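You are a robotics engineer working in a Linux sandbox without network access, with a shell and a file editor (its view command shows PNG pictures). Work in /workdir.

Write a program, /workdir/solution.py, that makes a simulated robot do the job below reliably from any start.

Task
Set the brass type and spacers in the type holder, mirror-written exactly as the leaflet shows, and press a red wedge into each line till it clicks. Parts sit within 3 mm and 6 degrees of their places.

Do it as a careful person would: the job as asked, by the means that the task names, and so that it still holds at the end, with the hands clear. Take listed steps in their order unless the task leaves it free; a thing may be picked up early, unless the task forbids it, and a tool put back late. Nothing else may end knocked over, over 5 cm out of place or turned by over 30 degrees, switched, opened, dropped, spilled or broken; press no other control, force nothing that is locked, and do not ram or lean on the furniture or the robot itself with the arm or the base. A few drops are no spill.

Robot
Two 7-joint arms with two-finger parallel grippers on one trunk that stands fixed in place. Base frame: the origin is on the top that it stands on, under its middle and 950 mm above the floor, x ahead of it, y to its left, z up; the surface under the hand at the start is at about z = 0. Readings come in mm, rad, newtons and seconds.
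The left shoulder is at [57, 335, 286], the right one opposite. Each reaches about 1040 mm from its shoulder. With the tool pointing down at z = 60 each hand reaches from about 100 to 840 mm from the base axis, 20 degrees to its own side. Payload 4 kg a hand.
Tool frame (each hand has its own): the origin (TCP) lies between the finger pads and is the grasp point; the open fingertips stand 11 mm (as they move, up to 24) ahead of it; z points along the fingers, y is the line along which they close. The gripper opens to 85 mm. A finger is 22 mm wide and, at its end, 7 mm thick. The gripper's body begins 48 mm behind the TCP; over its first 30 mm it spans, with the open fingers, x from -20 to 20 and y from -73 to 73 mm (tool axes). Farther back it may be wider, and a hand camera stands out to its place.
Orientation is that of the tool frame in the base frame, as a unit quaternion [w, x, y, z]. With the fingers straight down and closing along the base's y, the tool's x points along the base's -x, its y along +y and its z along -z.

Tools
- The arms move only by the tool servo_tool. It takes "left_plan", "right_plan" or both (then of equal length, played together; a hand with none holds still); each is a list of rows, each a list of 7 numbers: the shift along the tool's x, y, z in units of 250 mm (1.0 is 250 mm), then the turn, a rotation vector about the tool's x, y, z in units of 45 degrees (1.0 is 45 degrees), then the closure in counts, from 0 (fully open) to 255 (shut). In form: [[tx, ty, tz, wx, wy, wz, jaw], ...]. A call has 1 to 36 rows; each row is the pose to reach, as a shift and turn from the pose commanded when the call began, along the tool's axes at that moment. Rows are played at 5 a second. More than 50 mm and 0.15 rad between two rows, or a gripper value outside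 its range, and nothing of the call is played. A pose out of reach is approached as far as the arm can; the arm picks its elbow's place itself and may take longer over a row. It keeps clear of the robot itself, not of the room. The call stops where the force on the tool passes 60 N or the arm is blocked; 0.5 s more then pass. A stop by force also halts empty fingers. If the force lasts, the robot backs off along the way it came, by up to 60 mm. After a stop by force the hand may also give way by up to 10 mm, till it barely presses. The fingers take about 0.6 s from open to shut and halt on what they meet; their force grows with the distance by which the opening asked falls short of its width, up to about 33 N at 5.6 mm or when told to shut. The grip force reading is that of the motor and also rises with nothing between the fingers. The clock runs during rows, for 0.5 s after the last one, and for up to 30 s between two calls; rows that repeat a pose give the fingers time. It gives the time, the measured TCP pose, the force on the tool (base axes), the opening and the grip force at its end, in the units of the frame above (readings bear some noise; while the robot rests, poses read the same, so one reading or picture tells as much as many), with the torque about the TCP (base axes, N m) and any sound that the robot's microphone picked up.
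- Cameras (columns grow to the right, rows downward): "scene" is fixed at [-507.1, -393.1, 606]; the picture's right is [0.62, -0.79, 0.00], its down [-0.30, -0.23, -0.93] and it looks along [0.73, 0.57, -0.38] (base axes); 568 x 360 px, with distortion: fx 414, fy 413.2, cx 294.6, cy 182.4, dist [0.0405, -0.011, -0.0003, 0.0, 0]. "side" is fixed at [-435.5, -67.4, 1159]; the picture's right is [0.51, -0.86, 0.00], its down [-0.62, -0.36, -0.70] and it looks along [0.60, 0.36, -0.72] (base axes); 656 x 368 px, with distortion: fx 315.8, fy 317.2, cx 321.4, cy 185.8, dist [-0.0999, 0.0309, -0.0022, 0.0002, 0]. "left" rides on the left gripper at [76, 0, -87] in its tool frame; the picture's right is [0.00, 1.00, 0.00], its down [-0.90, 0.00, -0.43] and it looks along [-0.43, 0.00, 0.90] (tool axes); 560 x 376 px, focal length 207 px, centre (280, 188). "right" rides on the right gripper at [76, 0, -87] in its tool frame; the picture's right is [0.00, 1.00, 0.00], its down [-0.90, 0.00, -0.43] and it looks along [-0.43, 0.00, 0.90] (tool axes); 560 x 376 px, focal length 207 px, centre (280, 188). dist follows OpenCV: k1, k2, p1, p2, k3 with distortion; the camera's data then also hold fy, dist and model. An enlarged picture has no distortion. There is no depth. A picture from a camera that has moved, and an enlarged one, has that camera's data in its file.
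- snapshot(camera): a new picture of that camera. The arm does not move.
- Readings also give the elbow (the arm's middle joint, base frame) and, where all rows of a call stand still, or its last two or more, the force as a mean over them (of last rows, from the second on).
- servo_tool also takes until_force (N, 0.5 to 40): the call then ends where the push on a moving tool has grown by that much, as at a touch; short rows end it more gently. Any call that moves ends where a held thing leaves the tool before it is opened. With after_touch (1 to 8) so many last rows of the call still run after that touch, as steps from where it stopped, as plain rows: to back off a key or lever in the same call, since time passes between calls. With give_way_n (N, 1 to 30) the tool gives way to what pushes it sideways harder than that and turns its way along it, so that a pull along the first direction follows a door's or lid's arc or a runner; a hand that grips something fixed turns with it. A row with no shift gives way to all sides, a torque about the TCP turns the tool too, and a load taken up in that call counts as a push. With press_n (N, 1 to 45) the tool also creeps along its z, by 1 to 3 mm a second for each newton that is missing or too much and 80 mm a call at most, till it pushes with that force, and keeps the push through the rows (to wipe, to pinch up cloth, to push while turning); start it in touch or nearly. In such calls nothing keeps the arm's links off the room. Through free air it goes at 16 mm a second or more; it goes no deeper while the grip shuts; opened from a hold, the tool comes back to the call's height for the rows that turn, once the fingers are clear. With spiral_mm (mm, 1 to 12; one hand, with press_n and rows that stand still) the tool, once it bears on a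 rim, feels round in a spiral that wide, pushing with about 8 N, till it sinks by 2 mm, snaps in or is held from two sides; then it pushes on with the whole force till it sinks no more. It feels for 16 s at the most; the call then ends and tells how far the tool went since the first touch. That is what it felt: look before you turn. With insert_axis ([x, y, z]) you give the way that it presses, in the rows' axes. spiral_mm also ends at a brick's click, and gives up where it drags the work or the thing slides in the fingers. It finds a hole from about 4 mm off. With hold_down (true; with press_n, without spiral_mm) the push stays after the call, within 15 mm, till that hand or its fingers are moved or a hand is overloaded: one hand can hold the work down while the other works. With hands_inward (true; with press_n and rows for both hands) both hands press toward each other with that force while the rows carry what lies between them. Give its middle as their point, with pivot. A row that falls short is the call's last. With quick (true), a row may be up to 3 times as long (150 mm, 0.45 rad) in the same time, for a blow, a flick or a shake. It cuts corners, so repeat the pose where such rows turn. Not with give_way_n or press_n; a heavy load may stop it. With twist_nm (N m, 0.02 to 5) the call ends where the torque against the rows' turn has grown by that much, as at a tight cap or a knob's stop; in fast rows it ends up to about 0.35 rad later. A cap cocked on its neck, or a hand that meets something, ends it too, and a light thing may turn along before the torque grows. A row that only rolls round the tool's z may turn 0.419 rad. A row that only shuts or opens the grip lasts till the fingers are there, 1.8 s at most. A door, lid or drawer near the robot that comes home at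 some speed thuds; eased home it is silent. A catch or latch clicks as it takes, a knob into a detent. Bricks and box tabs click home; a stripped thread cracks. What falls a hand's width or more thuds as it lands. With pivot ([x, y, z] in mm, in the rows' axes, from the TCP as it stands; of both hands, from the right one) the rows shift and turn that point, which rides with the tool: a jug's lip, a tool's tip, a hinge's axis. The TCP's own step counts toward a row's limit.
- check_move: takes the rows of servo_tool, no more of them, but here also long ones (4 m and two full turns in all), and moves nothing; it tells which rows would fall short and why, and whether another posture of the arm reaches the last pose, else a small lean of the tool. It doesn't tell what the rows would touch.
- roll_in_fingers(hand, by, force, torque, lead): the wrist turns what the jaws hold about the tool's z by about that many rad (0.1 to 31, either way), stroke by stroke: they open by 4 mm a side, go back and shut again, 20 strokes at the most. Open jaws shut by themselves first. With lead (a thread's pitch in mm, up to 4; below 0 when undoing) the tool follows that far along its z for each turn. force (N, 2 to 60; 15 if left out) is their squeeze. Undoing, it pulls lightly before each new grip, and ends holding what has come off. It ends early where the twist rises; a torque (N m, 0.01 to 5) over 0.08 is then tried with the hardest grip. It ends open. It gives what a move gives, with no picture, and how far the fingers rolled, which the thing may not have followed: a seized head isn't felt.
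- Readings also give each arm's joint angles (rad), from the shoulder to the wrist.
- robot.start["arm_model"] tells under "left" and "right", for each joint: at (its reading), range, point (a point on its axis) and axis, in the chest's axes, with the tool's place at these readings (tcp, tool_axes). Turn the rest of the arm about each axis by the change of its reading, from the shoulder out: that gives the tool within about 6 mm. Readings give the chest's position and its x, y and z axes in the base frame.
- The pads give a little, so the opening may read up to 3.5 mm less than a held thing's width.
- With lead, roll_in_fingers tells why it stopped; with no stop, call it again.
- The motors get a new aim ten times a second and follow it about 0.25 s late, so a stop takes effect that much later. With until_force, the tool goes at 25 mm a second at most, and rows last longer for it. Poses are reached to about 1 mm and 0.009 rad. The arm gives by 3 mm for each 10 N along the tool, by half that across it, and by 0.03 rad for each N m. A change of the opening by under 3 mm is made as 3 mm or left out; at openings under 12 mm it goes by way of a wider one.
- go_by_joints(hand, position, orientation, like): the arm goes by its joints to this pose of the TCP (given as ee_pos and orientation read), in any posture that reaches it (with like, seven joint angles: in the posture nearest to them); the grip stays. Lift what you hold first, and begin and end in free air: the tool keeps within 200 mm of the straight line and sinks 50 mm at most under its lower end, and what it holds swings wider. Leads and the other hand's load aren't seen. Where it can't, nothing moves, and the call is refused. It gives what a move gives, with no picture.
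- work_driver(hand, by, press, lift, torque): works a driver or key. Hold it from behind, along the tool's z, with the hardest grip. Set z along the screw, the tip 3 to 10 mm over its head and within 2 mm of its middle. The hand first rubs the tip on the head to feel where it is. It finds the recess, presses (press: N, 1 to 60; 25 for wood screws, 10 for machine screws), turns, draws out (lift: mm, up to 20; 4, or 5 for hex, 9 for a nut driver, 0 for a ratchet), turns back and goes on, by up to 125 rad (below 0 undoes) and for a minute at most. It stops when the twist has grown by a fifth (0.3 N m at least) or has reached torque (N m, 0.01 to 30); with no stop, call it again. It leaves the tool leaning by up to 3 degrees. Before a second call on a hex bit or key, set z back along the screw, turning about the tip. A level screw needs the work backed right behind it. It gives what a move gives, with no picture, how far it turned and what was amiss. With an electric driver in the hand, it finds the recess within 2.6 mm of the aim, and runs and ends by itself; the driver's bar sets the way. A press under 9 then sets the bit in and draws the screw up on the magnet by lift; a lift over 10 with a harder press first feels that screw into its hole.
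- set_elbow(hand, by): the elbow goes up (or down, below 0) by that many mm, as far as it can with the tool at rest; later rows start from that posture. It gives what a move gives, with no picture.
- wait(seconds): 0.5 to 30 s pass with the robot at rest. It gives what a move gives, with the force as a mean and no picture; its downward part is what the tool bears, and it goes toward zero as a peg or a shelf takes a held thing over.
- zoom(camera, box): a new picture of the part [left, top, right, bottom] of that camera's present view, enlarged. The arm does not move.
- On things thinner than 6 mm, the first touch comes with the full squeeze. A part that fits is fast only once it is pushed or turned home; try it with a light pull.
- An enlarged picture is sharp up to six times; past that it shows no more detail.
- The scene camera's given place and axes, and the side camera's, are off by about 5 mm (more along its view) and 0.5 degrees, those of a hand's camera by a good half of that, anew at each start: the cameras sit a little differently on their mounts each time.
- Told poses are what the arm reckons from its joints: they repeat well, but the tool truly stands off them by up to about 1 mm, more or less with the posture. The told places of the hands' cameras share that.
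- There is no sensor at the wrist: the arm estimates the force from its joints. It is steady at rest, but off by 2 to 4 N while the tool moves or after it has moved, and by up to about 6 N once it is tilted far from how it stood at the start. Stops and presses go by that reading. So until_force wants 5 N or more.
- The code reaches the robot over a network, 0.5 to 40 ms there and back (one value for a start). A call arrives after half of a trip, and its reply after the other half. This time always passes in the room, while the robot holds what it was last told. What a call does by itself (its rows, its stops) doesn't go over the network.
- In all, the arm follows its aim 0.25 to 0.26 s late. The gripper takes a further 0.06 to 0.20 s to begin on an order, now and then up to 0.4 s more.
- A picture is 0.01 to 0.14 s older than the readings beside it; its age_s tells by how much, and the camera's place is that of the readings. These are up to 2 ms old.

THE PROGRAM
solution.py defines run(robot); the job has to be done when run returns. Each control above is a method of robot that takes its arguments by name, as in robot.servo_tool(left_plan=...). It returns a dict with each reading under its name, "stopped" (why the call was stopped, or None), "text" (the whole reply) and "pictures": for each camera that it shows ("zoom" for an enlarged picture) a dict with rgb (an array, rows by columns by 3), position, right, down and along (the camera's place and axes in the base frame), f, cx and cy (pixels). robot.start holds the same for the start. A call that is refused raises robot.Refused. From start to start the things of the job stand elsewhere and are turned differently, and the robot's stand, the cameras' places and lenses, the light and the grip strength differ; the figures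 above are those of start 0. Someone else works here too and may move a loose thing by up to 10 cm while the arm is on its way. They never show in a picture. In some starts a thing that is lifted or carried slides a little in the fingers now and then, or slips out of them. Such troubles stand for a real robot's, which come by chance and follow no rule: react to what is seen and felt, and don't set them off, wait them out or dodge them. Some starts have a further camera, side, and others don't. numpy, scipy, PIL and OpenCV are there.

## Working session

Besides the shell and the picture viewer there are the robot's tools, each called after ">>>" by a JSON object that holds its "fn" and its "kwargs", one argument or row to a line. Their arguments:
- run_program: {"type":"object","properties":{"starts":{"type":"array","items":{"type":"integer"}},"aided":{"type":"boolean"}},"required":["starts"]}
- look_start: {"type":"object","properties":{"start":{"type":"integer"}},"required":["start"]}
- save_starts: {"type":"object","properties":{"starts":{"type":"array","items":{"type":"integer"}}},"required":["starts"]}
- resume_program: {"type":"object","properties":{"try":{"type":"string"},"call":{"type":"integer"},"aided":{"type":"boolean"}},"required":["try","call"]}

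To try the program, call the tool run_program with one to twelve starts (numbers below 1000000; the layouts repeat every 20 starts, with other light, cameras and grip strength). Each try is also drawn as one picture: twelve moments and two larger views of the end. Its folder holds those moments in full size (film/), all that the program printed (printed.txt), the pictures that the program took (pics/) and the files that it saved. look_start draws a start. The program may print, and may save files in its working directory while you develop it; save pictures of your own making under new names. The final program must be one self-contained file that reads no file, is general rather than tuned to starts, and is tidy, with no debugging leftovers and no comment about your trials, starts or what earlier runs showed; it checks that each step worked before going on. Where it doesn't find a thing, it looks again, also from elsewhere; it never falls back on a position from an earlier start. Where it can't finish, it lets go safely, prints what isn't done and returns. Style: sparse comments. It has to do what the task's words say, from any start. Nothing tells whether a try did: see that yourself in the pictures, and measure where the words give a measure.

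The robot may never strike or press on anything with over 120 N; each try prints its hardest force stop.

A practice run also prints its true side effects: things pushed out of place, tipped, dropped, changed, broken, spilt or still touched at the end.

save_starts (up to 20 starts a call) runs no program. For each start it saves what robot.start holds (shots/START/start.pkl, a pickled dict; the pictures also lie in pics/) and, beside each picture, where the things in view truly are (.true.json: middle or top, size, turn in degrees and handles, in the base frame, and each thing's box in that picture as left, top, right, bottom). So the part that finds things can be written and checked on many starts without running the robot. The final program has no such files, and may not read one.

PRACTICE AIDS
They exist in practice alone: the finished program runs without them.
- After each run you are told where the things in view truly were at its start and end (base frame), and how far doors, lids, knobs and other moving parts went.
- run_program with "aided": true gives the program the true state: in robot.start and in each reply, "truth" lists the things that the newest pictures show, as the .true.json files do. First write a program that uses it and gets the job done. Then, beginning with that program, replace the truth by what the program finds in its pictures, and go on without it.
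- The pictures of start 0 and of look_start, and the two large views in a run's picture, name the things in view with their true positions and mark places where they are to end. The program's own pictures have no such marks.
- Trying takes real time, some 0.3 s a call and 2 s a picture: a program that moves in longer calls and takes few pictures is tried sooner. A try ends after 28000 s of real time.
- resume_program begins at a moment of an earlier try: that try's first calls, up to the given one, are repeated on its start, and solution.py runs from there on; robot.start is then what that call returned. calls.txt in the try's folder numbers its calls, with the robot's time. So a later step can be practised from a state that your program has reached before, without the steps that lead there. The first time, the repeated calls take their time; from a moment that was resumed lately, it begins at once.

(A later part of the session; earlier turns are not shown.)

>>> {"fn": "run_program", "kwargs": {
  "starts": [182,176,183,174,180,171]
}}

```text
start 182: the program ran to its end; ended at 1163 s after 712 calls; force stops 0; side effects: none; picture: runs/036_start182/film.png
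truly, at the start (base frame, mm): type holder middle [368.0, 294.0, 13.0], turned -86.0 degrees; brass letter u middle [352.0, 55.0, 21.0], turned -90.0 degrees; brass letter r middle [398.0, -65.0, 21.0], turned -90.0 degrees; brass letter b middle [446.0, 95.0, 21.0], turned -90.0 degrees; brass letter a middle [446.0, 135.0, 21.0], turned -90.0 degrees; brass letter n middle [399.0, 95.0, 21.0], turned -90.0 degrees; brass letter i middle [310.0, -17.0, 21.0], turned -4.0 degrees; brass letter s middle [402.0, 59.0, 21.0], turned 64.0 degrees; brass letter m middle [445.0, -65.0, 21.0], turned -90.0 degrees; brass letter o middle [410.0, 134.0, 21.0], turned 12.0 degrees; wide spacer middle [351.0, -65.0, 19.0], turned -90.0 degrees; brass letter t middle [307.0, 176.0, 12.0], turned -92.0 degrees; brass letter o middle [313.0, -66.0, 21.0], turned -122.0 degrees; brass letter m middle [259.0, 161.0, 10.0], turned -45.0 degrees; brass letter o middle [398.0, -25.0, 21.0], turned -90.0 degrees; thin spacer middle [351.0, -25.0, 19.0], turned -90.0 degrees
truly, at the end (base frame, mm): type holder middle [368.0, 294.0, 13.0], turned -86.0 degrees; brass letter u middle [397.0, 223.0, 28.0], turned -86.0 degrees; brass letter r middle [396.0, 240.0, 28.0], turned -86.0 degrees; brass letter b middle [395.0, 257.0, 28.0], turned -86.0 degrees; brass letter a middle [393.0, 274.0, 28.0], turned -86.0 degrees; brass letter n middle [392.0, 291.0, 28.0], turned -86.0 degrees; brass letter i middle [391.0, 303.0, 28.0], turned -86.0 degrees; brass letter s middle [390.0, 315.0, 28.0], turned -86.0 degrees; brass letter m middle [389.0, 333.0, 28.0], turned -86.0 degrees; brass letter o middle [346.0, 262.0, 28.0], turned -86.0 degrees; wide spacer middle [340.0, 344.0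, 26.0], turned -86.0 degrees; brass letter t middle [347.0, 246.0, 28.0], turned -86.0 degrees; brass letter o middle [388.0, 352.0, 28.0], turned 95.0 degrees; brass letter m middle [345.0, 281.0, 28.0], turned -86.0 degrees; brass letter o middle [343.0, 300.0, 28.0], turned -86.0 degrees; thin spacer middle [342.0, 313.0, 26.0], turned -85.0 degrees
Trying again: the wedge is not where it was seen.
Both lines are set and their wedges have clicked.

start 176: the program ran to its end; ended at 639 s after 438 calls; force stops 0; side effects: none; picture: runs/036_start176/film.png
truly, at the start (base frame, mm): type holder middle [350.0, 140.0, 13.0], turned -90.0 degrees; brass letter u middle [359.0, -112.0, 21.0], turned -87.0 degrees; brass letter r middle [414.0, -103.0, 21.0], turned -5.0 degrees; brass letter b middle [341.0, 23.0, 12.0], turned 87.0 degrees; brass letter a middle [449.0, -28.0, 21.0], turned -87.0 degrees; brass letter n middle [353.0, -79.0, 21.0], turned 178.0 degrees; brass letter i middle [367.0, -162.0, 21.0], turned -77.0 degrees; brass letter s middle [355.0, -32.0, 21.0], turned -87.0 degrees; brass letter m middle [459.0, -228.0, 21.0], turned -87.0 degrees; brass letter o middle [439.0, 34.0, 12.0], turned -58.0 degrees; wide spacer middle [312.0, -158.0, 19.0], turned 16.0 degrees; brass letter t middle [378.0, 23.0, 12.0], turned 127.0 degrees; brass letter o middle [408.0, -150.0, 21.0], turned -87.0 degrees; brass letter m middle [402.0, -30.0, 21.0], turned -87.0 degrees; brass letter o middle [410.0, -190.0, 21.0], turned -87.0 degrees; thin spacer middle [286.0, 28.0, 10.0], turned 2.0 degrees
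truly, at the end (base frame, mm): type holder middle [350.0, 140.0, 13.0], turned -90.0 degrees; brass letter u middle [374.0, 68.0, 28.0], turned -90.0 degrees; brass letter r middle [374.0, 84.0, 28.0], turned -90.0 degrees; brass letter b middle [374.0, 101.0, 28.0], turned -90.0 degrees; brass letter a middle [374.0, 119.0, 28.0], turned -90.0 degrees; brass letter n middle [374.0, 135.0, 28.0], turned 90.0 degrees; brass letter i middle [374.0, 147.0, 28.0], turned -90.0 degrees; brass letter s middle [374.0, 160.0, 28.0], turned -90.0 degrees; brass letter m middle [374.0, 177.0, 28.0], turned -90.0 degrees; brass letter o middle [326.0, 148.0, 28.0], turned -90.0 degrees; wide spacer middle [326.0, 73.0, 26.0], turned -90.0 degrees; brass letter t middle [326.0, 94.0, 28.0], turned -90.0 degrees; brass letter o middle [374.0, 196.0, 28.0], turned -90.0 degrees; brass letter m middle [326.0, 129.0, 28.0], turned -90.0 degrees; brass letter o middle [326.0, 110.0, 28.0], turned -90.0 degrees; thin spacer middle [326.0, 161.0, 26.0], turned -90.0 degrees
Both lines are set and their wedges have clicked.

start 183: the program ran to its end; ended at 1347 s after 789 calls; force stops 0; side effects: none; picture: runs/036_start183/film.png
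truly, at the start (base frame, mm): type holder middle [358.0, 243.0, 13.0], turned -92.0 degrees; brass letter u middle [417.0, 87.0, 21.0], turned 12.0 degrees; brass letter r middle [400.0, -84.0, 21.0], turned -72.0 degrees; brass letter b middle [461.0, 39.0, 21.0], turned -93.0 degrees; brass letter a middle [463.0, 79.0, 21.0], turned -93.0 degrees; brass letter n middle [328.0, 43.0, 21.0], turned -165.0 degrees; brass letter i middle [456.0, -40.0, 21.0], turned -93.0 degrees; brass letter s middle [314.0, 7.0, 21.0], turned 62.0 degrees; brass letter m middle [451.0, -120.0, 21.0], turned -93.0 degrees; brass letter o middle [411.0, 2.0, 21.0], turned -93.0 degrees; wide spacer middle [357.0, -115.0, 19.0], turned -93.0 degrees; brass letter t middle [357.0, 1.0, 21.0], turned 89.0 degrees; brass letter o middle [409.0, -38.0, 21.0], turned -93.0 degrees; brass letter m middle [266.0, 94.0, 12.0], turned -93.0 degrees; brass letter o middle [360.0, 130.0, 11.0], turned -159.0 degrees; thin spacer middle [360.0, -75.0, 19.0], turned -93.0 degrees
truly, at the end (base frame, mm): type holder middle [358.0, 243.0, 13.0], turned -92.0 degrees; brass letter u middle [379.0, 170.0, 28.0], turned -92.0 degrees; brass letter r middle [380.0, 186.0, 28.0], turned -92.0 degrees; brass letter b middle [380.0, 203.0, 28.0], turned -92.0 degrees; brass letter a middle [381.0, 221.0, 28.0], turned -92.0 degrees; brass letter n middle [382.0, 237.0, 28.0], turned 88.0 degrees; brass letter i middle [382.0, 249.0, 28.0], turned -92.0 degrees; brass letter s middle [383.0, 262.0, 28.0], turned -92.0 degrees; brass letter m middle [383.0, 279.0, 28.0], turned -92.0 degrees; brass letter o middle [333.0, 214.0, 28.0], turned -92.0 degrees; wide spacer middle [331.0, 177.0, 26.0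], turned -92.0 degrees; brass letter t middle [333.0, 197.0, 28.0], turned -92.0 degrees; brass letter o middle [384.0, 298.0, 28.0], turned -92.0 degrees; brass letter m middle [333.0, 233.0, 28.0], turned -92.0 degrees; brass letter o middle [334.0, 252.0, 28.0], turned -92.0 degrees; thin spacer middle [334.0, 265.0, 26.0], turned -92.0 degrees
Trying again: the I slipped out of the fingers.
Trying again: the I slipped out of the fingers.
Trying again: the wedge slipped out of the fingers.
Trying again: the wedge is not where it was seen.
Trying again: the T slipped out of the fingers.
Trying again: the O slipped out of the fingers.
Both lines are set and their wedges have clicked.

start 174: the program ran to its end; ended at 707 s after 482 calls; force stops 0; side effects: none; picture: runs/036_start174/film.png
truly, at the start (base frame, mm): type holder middle [300.0, 240.0, 13.0], turned -90.0 degrees; brass letter u middle [397.0, 131.0, 12.0], turned -55.0 degrees; brass letter r middle [353.0, -118.0, 21.0], turned -89.0 degrees; brass letter b middle [396.0, 43.0, 21.0], turned -89.0 degrees; brass letter a middle [395.0, 83.0, 21.0], turned -89.0 degrees; brass letter n middle [349.0, 42.0, 21.0], turned -89.0 degrees; brass letter i middle [398.0, -37.0, 21.0], turned -89.0 degrees; brass letter s middle [301.0, 80.0, 21.0], turned -89.0 degrees; brass letter m middle [400.0, -117.0, 21.0], turned -89.0 degrees; brass letter o middle [212.0, 92.0, 15.0], turned -82.0 degrees; wide spacer middle [258.0, -81.0, 19.0], turned 118.0 degrees; brass letter t middle [302.0, 40.0, 21.0], turned -89.0 degrees; brass letter o middle [347.0, 8.0, 21.0], turned -179.0 degrees; brass letter m middle [348.0, 82.0, 21.0], turned -89.0 degrees; brass letter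 o middle [352.0, -78.0, 21.0], turned -89.0 degrees; thin spacer middle [343.0, 123.0, 10.0], turned 62.0 degrees
truly, at the end (base frame, mm): type holder middle [300.0, 240.0, 13.0], turned -90.0 degrees; brass letter u middle [324.0, 168.0, 28.0], turned -90.0 degrees; brass letter r middle [324.0, 184.0, 28.0], turned -90.0 degrees; brass letter b middle [324.0, 201.0, 28.0], turned -90.0 degrees; brass letter a middle [324.0, 219.0, 28.0], turned -90.0 degrees; brass letter n middle [324.0, 235.0, 28.0], turned -90.0 degrees; brass letter i middle [324.0, 247.0, 28.0], turned -90.0 degrees; brass letter s middle [324.0, 260.0, 28.0], turned -90.0 degrees; brass letter m middle [324.0, 277.0, 28.0], turned -90.0 degrees; brass letter o middle [276.0, 248.0, 28.0], turned 90.0 degrees; wide spacer middle [276.0, 173.0, 26.0], turned 90.0 degrees; brass letter t middle [276.0, 194.0, 28.0], turned -90.0 degrees; brass letter o middle [276.0, 210.0, 28.0], turned 90.0 degrees; brass letter m middle [276.0, 229.0, 28.0], turned -90.0 degrees; brass letter o middle [324.0, 296.0, 28.0], turned -90.0 degrees; thin spacer middle [276.0, 261.0, 26.0], turned -90.0 degrees
Both lines are set and their wedges have clicked.

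start 180: the program ran to its end; ended at 1590 s after 923 calls; force stops 0; side effects: none; picture: runs/036_start180/film.png
truly, at the start (base frame, mm): type holder middle [319.0, 142.0, 13.0], turned -95.0 degrees; brass letter u middle [265.0, -170.0, 21.0], turned -22.0 degrees; brass letter r middle [246.0, -224.0, 21.0], turned 91.0 degrees; brass letter b middle [395.0, -55.0, 21.0], turned -90.0 degrees; brass letter a middle [201.0, -30.0, 9.0], turned -97.0 degrees; brass letter n middle [352.0, -100.0, 21.0], turned -27.0 degrees; brass letter i middle [217.0, -120.0, 12.0], turned 3.0 degrees; brass letter s middle [301.0, -15.0, 21.0], turned -90.0 degrees; brass letter m middle [208.0, -86.0, 10.0], turned -88.0 degrees; brass letter o middle [401.0, -134.0, 21.0], turned -173.0 degrees; wide spacer middle [301.0, -215.0, 19.0], turned -90.0 degrees; brass letter t middle [301.0, -55.0, 21.0], turned -90.0 degrees; brass letter o middle [348.0, -135.0, 21.0], turned -90.0 degrees; brass letter m middle [345.0, 27.0, 10.0], turned -67.0 degrees; brass letter o middle [348.0, -175.0, 21.0], turned -90.0 degrees; thin spacer middle [299.0, -167.0, 19.0], turned 11.0 degrees
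truly, at the end (base frame, mm): type holder middle [319.0, 142.0, 13.0], turned -95.0 degrees; brass letter u middle [336.0, 68.0, 28.0], turned -95.0 degrees; brass letter r middle [337.0, 85.0, 28.0], turned -95.0 degrees; brass letter b middle [339.0, 102.0, 28.0], turned -95.0 degrees; brass letter a middle [341.0, 119.0, 28.0], turned -95.0 degrees; brass letter n middle [343.0, 136.0, 28.0], turned -95.0 degrees; brass letter i middle [344.0, 148.0, 28.0], turned 85.0 degrees; brass letter s middle [344.0, 160.0, 28.0], turned -95.0 degrees; brass letter m middle [346.0, 177.0, 28.0], turned -95.0 degrees; brass letter o middle [296.0, 153.0, 28.0], turned 85.0 degrees; wide spacer middle [300.0, 197.0, 26.0], turned -95.0 degrees; brass letter t middle [290.0, 99.0, 28.0], turned -95.0 degrees; brass letter o middle [348.0, 196.0, 28.0], turned -96.0 degrees; brass letter m middle [294.0, 134.0, 28.0], turned -95.0 degrees; brass letter o middle [292.0, 115.0, 28.0], turned -95.0 degrees; thin spacer middle [297.0, 166.0, 26.0], turned -95.0 degrees
Trying again: the U slipped out of the fingers.
Trying again: the M slipped out of the fingers.
Trying again: the M slipped out of the fingers.
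Trying again: the M is not where it was seen.
Trying again: the wedge slipped out of the fingers.
Both lines are set and their wedges have clicked.

start 171: the program ran to its end; ended at 658 s after 456 calls; force stops 0; side effects: none; picture: runs/036_start171/film.png
truly, at the start (base frame, mm): type holder middle [291.0, 143.0, 13.0], turned -95.0 degrees; brass letter u middle [301.0, -95.0, 21.0], turned -90.0 degrees; brass letter r middle [389.0, -131.0, 21.0], turned 31.0 degrees; brass letter b middle [395.0, -55.0, 21.0], turned -90.0 degrees; brass letter a middle [395.0, -15.0, 21.0], turned -90.0 degrees; brass letter n middle [348.0, -55.0, 21.0], turned -90.0 degrees; brass letter i middle [256.0, -182.0, 21.0], turned 1.0 degrees; brass letter s middle [301.0, -15.0, 21.0], turned -90.0 degrees; brass letter m middle [395.0, -215.0, 21.0], turned -90.0 degrees; brass letter o middle [348.0, -95.0, 21.0], turned -90.0 degrees; wide spacer middle [306.0, -138.0, 19.0], turned 7.0 degrees; brass letter t middle [301.0, -55.0, 21.0], turned -90.0 degrees; brass letter o middle [299.0, 22.0, 12.0], turned -121.0 degrees; brass letter m middle [348.0, -15.0, 21.0], turned -90.0 degrees; brass letter o middle [259.0, -100.0, 21.0], turned 123.0 degrees; thin spacer middle [349.0, 19.0, 10.0], turned 89.0 degrees
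truly, at the end (base frame, mm): type holder middle [291.0, 143.0, 13.0], turned -95.0 degrees; brass letter u middle [309.0, 69.0, 28.0], turned -95.0 degrees; brass letter r middle [310.0, 86.0, 28.0], turned -95.0 degrees; brass letter b middle [312.0, 103.0, 28.0], turned -95.0 degrees; brass letter a middle [313.0, 120.0, 28.0], turned -95.0 degrees; brass letter n middle [315.0, 137.0, 28.0], turned -95.0 degrees; brass letter i middle [316.0, 149.0, 28.0], turned -95.0 degrees; brass letter s middle [317.0, 161.0, 28.0], turned -95.0 degrees; brass letter m middle [318.0, 178.0, 28.0], turned -95.0 degrees; brass letter o middle [268.0, 154.0, 28.0], turned -95.0 degrees; wide spacer middle [262.0, 79.0, 26.0], turned -95.0 degrees; brass letter t middle [263.0, 99.0, 28.0], turned -95.0 degrees; brass letter o middle [320.0, 197.0, 28.0], turned -95.0 degrees; brass letter m middle [266.0, 135.0, 28.0], turned -95.0 degrees; brass letter o middle [265.0, 116.0, 28.0], turned 85.0 degrees; thin spacer middle [269.0, 167.0, 26.0], turned 85.0 degrees
Both lines are set and their wedges have clicked.
```

```bash
cd /workdir && cat endp.py | head -30; python endp.py runs/036* runs/034_start147 runs/034_start175 runs/034_start169 runs/034_start146 runs/034_start155 && cp o.png end36.png; python moved2.py runs/036* && cp o.png moved36.png; python moved2.py runs/034* && cp o.png moved34.png; md5sum solution.py runs/036_start171/solution.py
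```

```text
import sys,glob,cv2,numpy as np
ims=[]
for d in sys.argv[1:]:
    f=sorted(glob.glob(d+'/pics/*_zoom.png'),key=lambda f:int(f.split('/')[-1].split('_')[0]))[-1]
    I=cv2.imread(f); cv2.putText(I,d[-8:],(5,18),0,0.6,(255,255,0),2); ims.append(I)
while len(ims)%3: ims.append(ims[0]*0)
cv2.imwrite('o.png',np.vstack([np.hstack(ims[i:i+3]) for i in range(0,len(ims),3)]))
b9ceefb31a50b19c5de0a0c1c48da719  solution.py
b9ceefb31a50b19c5de0a0c1c48da719  runs/036_start171/solution.py
```

View /workdir/end36.png

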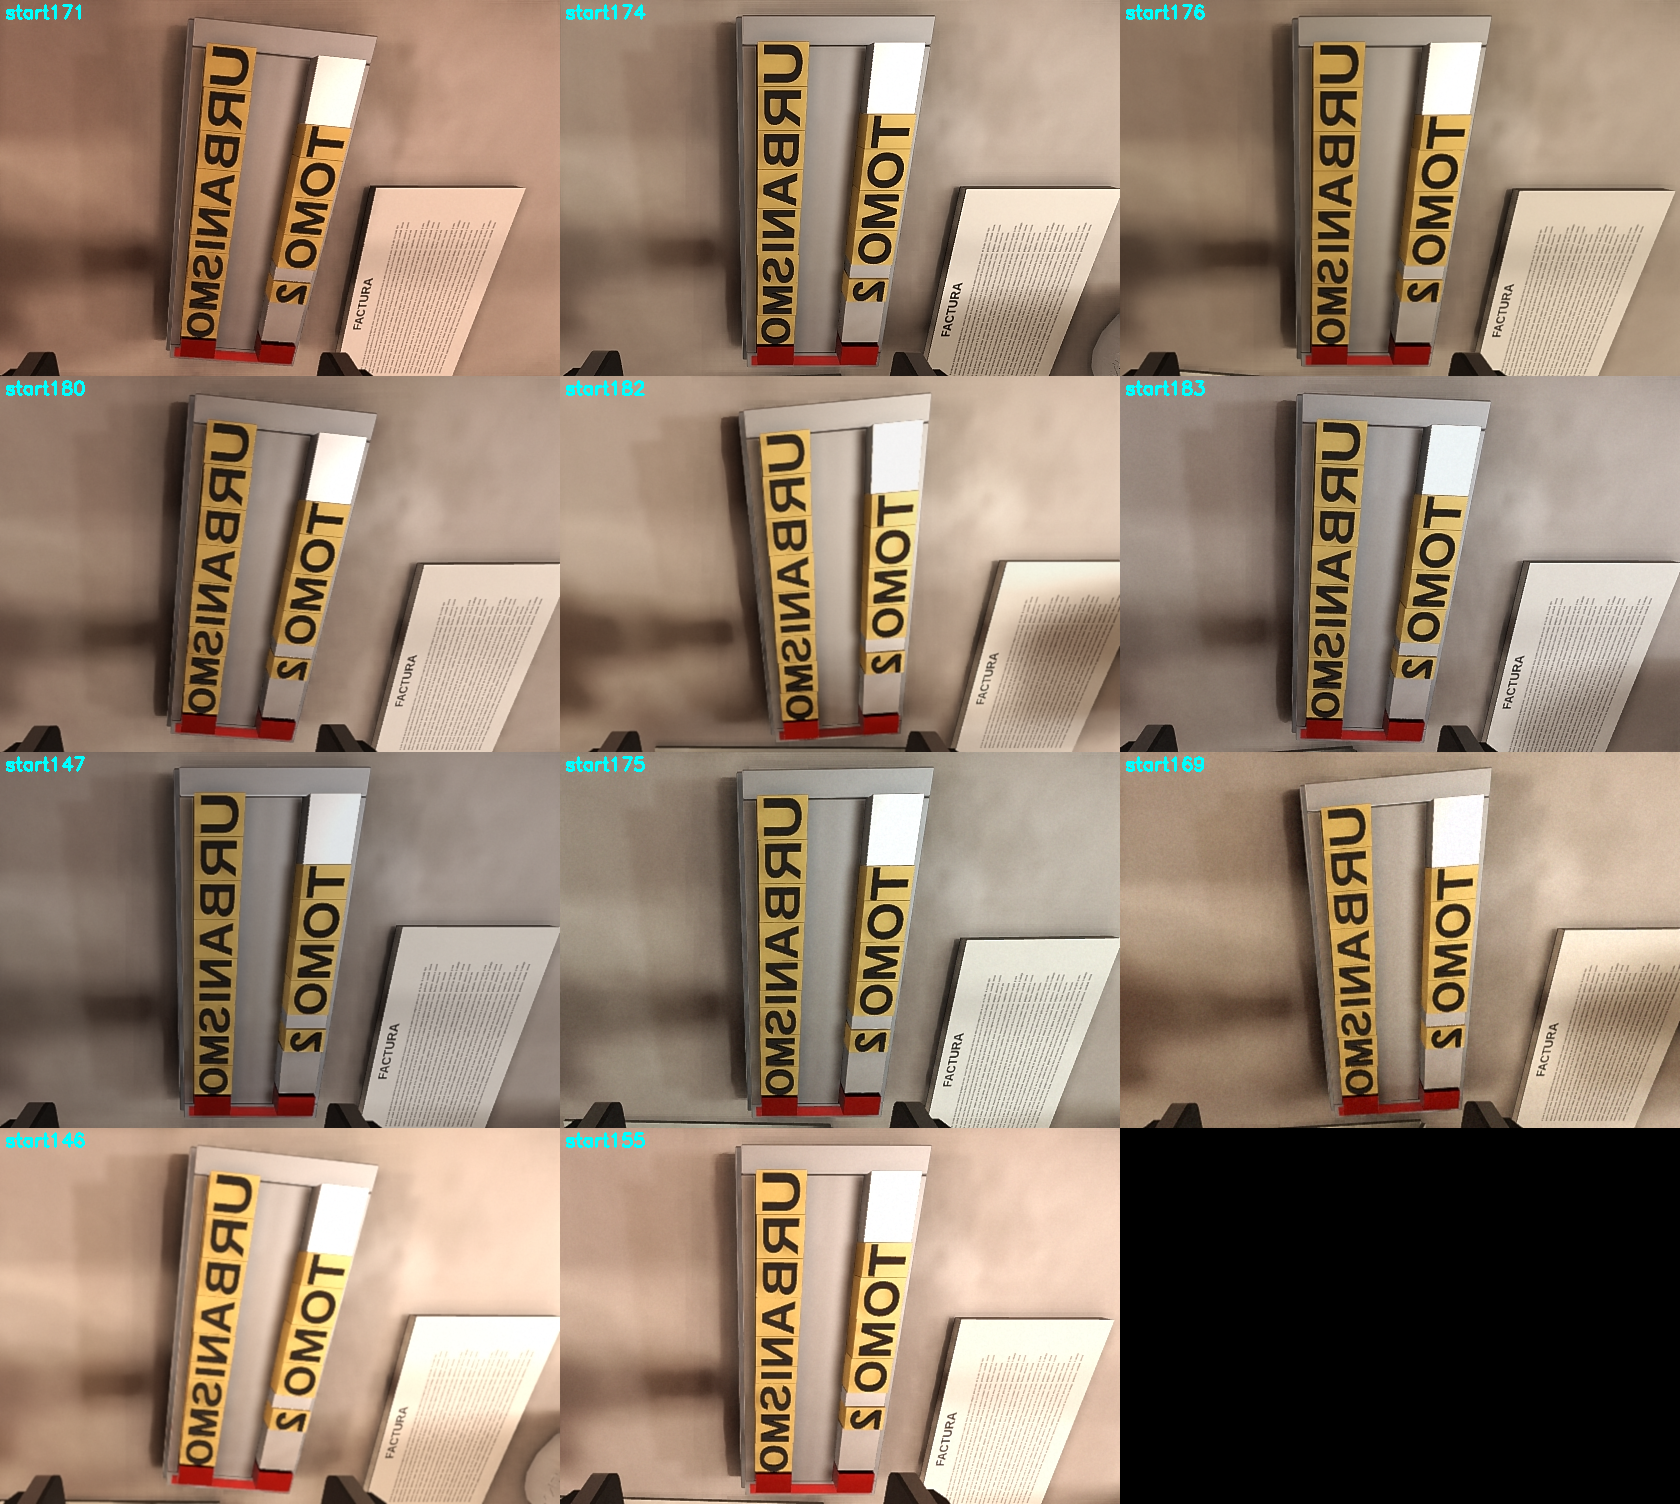

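View /workdir/moved36.png

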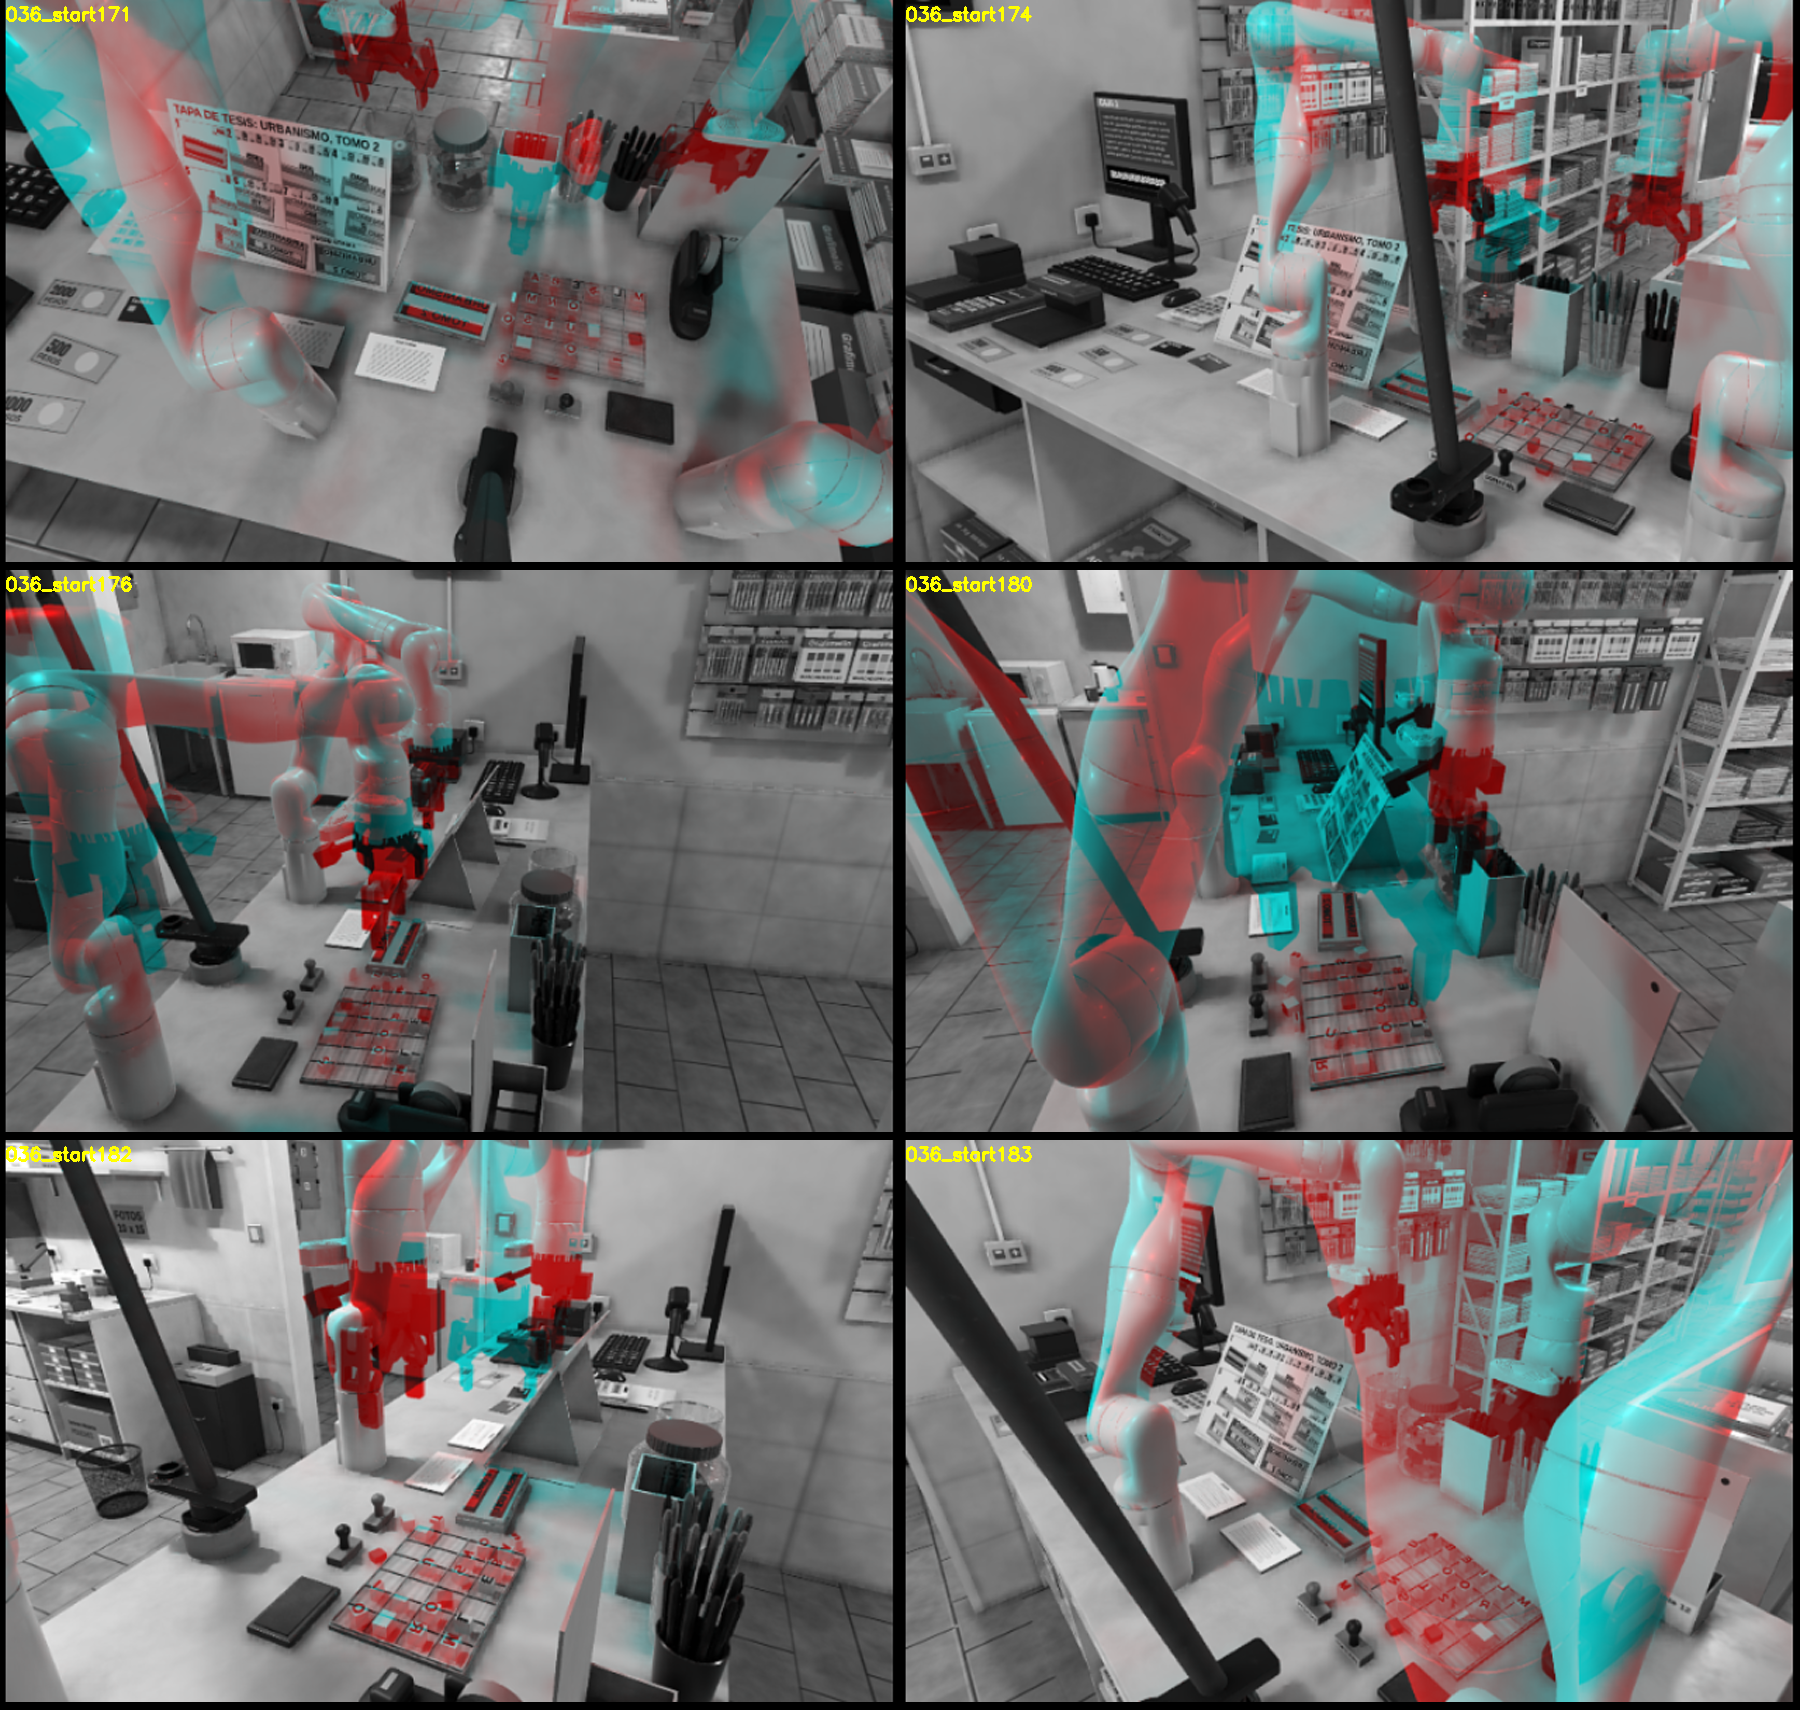

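```bash
cd /workdir && grep -nE "log\(|keep\(|save_state|open\(|pickle|truth|traceback|_tb|imwrite|import " solution.py; grep -n "print(" solution.py; grep -nE "^\s*#" solution.py | cut -c1-150; md5sum solution.py final_035.py; cat runs/034_start{147,175,162,169}/printed.txt runs/036*/printed.txt | sed 's/the [A-Za-z0-9]* /the X /' | sort | uniq -c
```

```text
2:from collections import Counter
3:from contextlib import suppress
4:from itertools import product
6:import cv2
7:import numpy as np
8:from scipy.spatial import ConvexHull, cKDTree
9:from scipy.spatial.transform import Rotation
1847:                    print(f"Trying again: {mishap}.")
1875:    print("Not done: " + "; ".join(faults) if faults else "Both lines are set and their wedges have clicked.")
11:# The leaflet's lines, from the holder's plain end toward its red strip.
17:# Width in mm, and the mirrored outline in tenths of a mm with the black on its left.
128:# ---------------------------------------------------------------- seeing
309:            # Bare steel mirrors what it stands on, so its edges are faint, the low ones most of all.
675:    # A letter's blank box can fit worse than a spacer's, so the brass boxes get a hearing of their own.
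691:    # One view tells little about a shift along the line of sight.
868:# ---------------------------------------------------------------- moving
873:# Corners of what stands out from the hand: the cameras, the block opposite them, the finger links and the wrist.
1034:        # The camera's told place is brought into step with the hand's.
1042:# ---------------------------------------------------------------- planning
1080:            # After a quarter turn the pad's other corner is the low one, and has to clear the table too.
1213:            # A place that was used again and again without getting on is avoided too.
1234:        # A piece that is put down awkwardly can be turned to the best of these places by one more move.
1276:# ---------------------------------------------------------------- the job
1308:    # Getting about
1407:    # Finding things
1618:    # Handling pieces
1640:        # A spacer's two long sides differ by a millimetre only, which the fingers tell better than the camera.
1760:        # The hand leans away from the shoulder to reach the wedge, and toward the plain end to spare the leaflet.
b9ceefb31a50b19c5de0a0c1c48da719  solution.py
b9ceefb31a50b19c5de0a0c1c48da719  final_035.py
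      9 Both lines are set and their wedges have clicked.
      1 Not done: the X could not be set in line 2; line 2 still lacks M O thin 2 wide wedge
      5 Trying again: the X is not where it was seen.
     16 Trying again: the X slipped out of the fingers.
```

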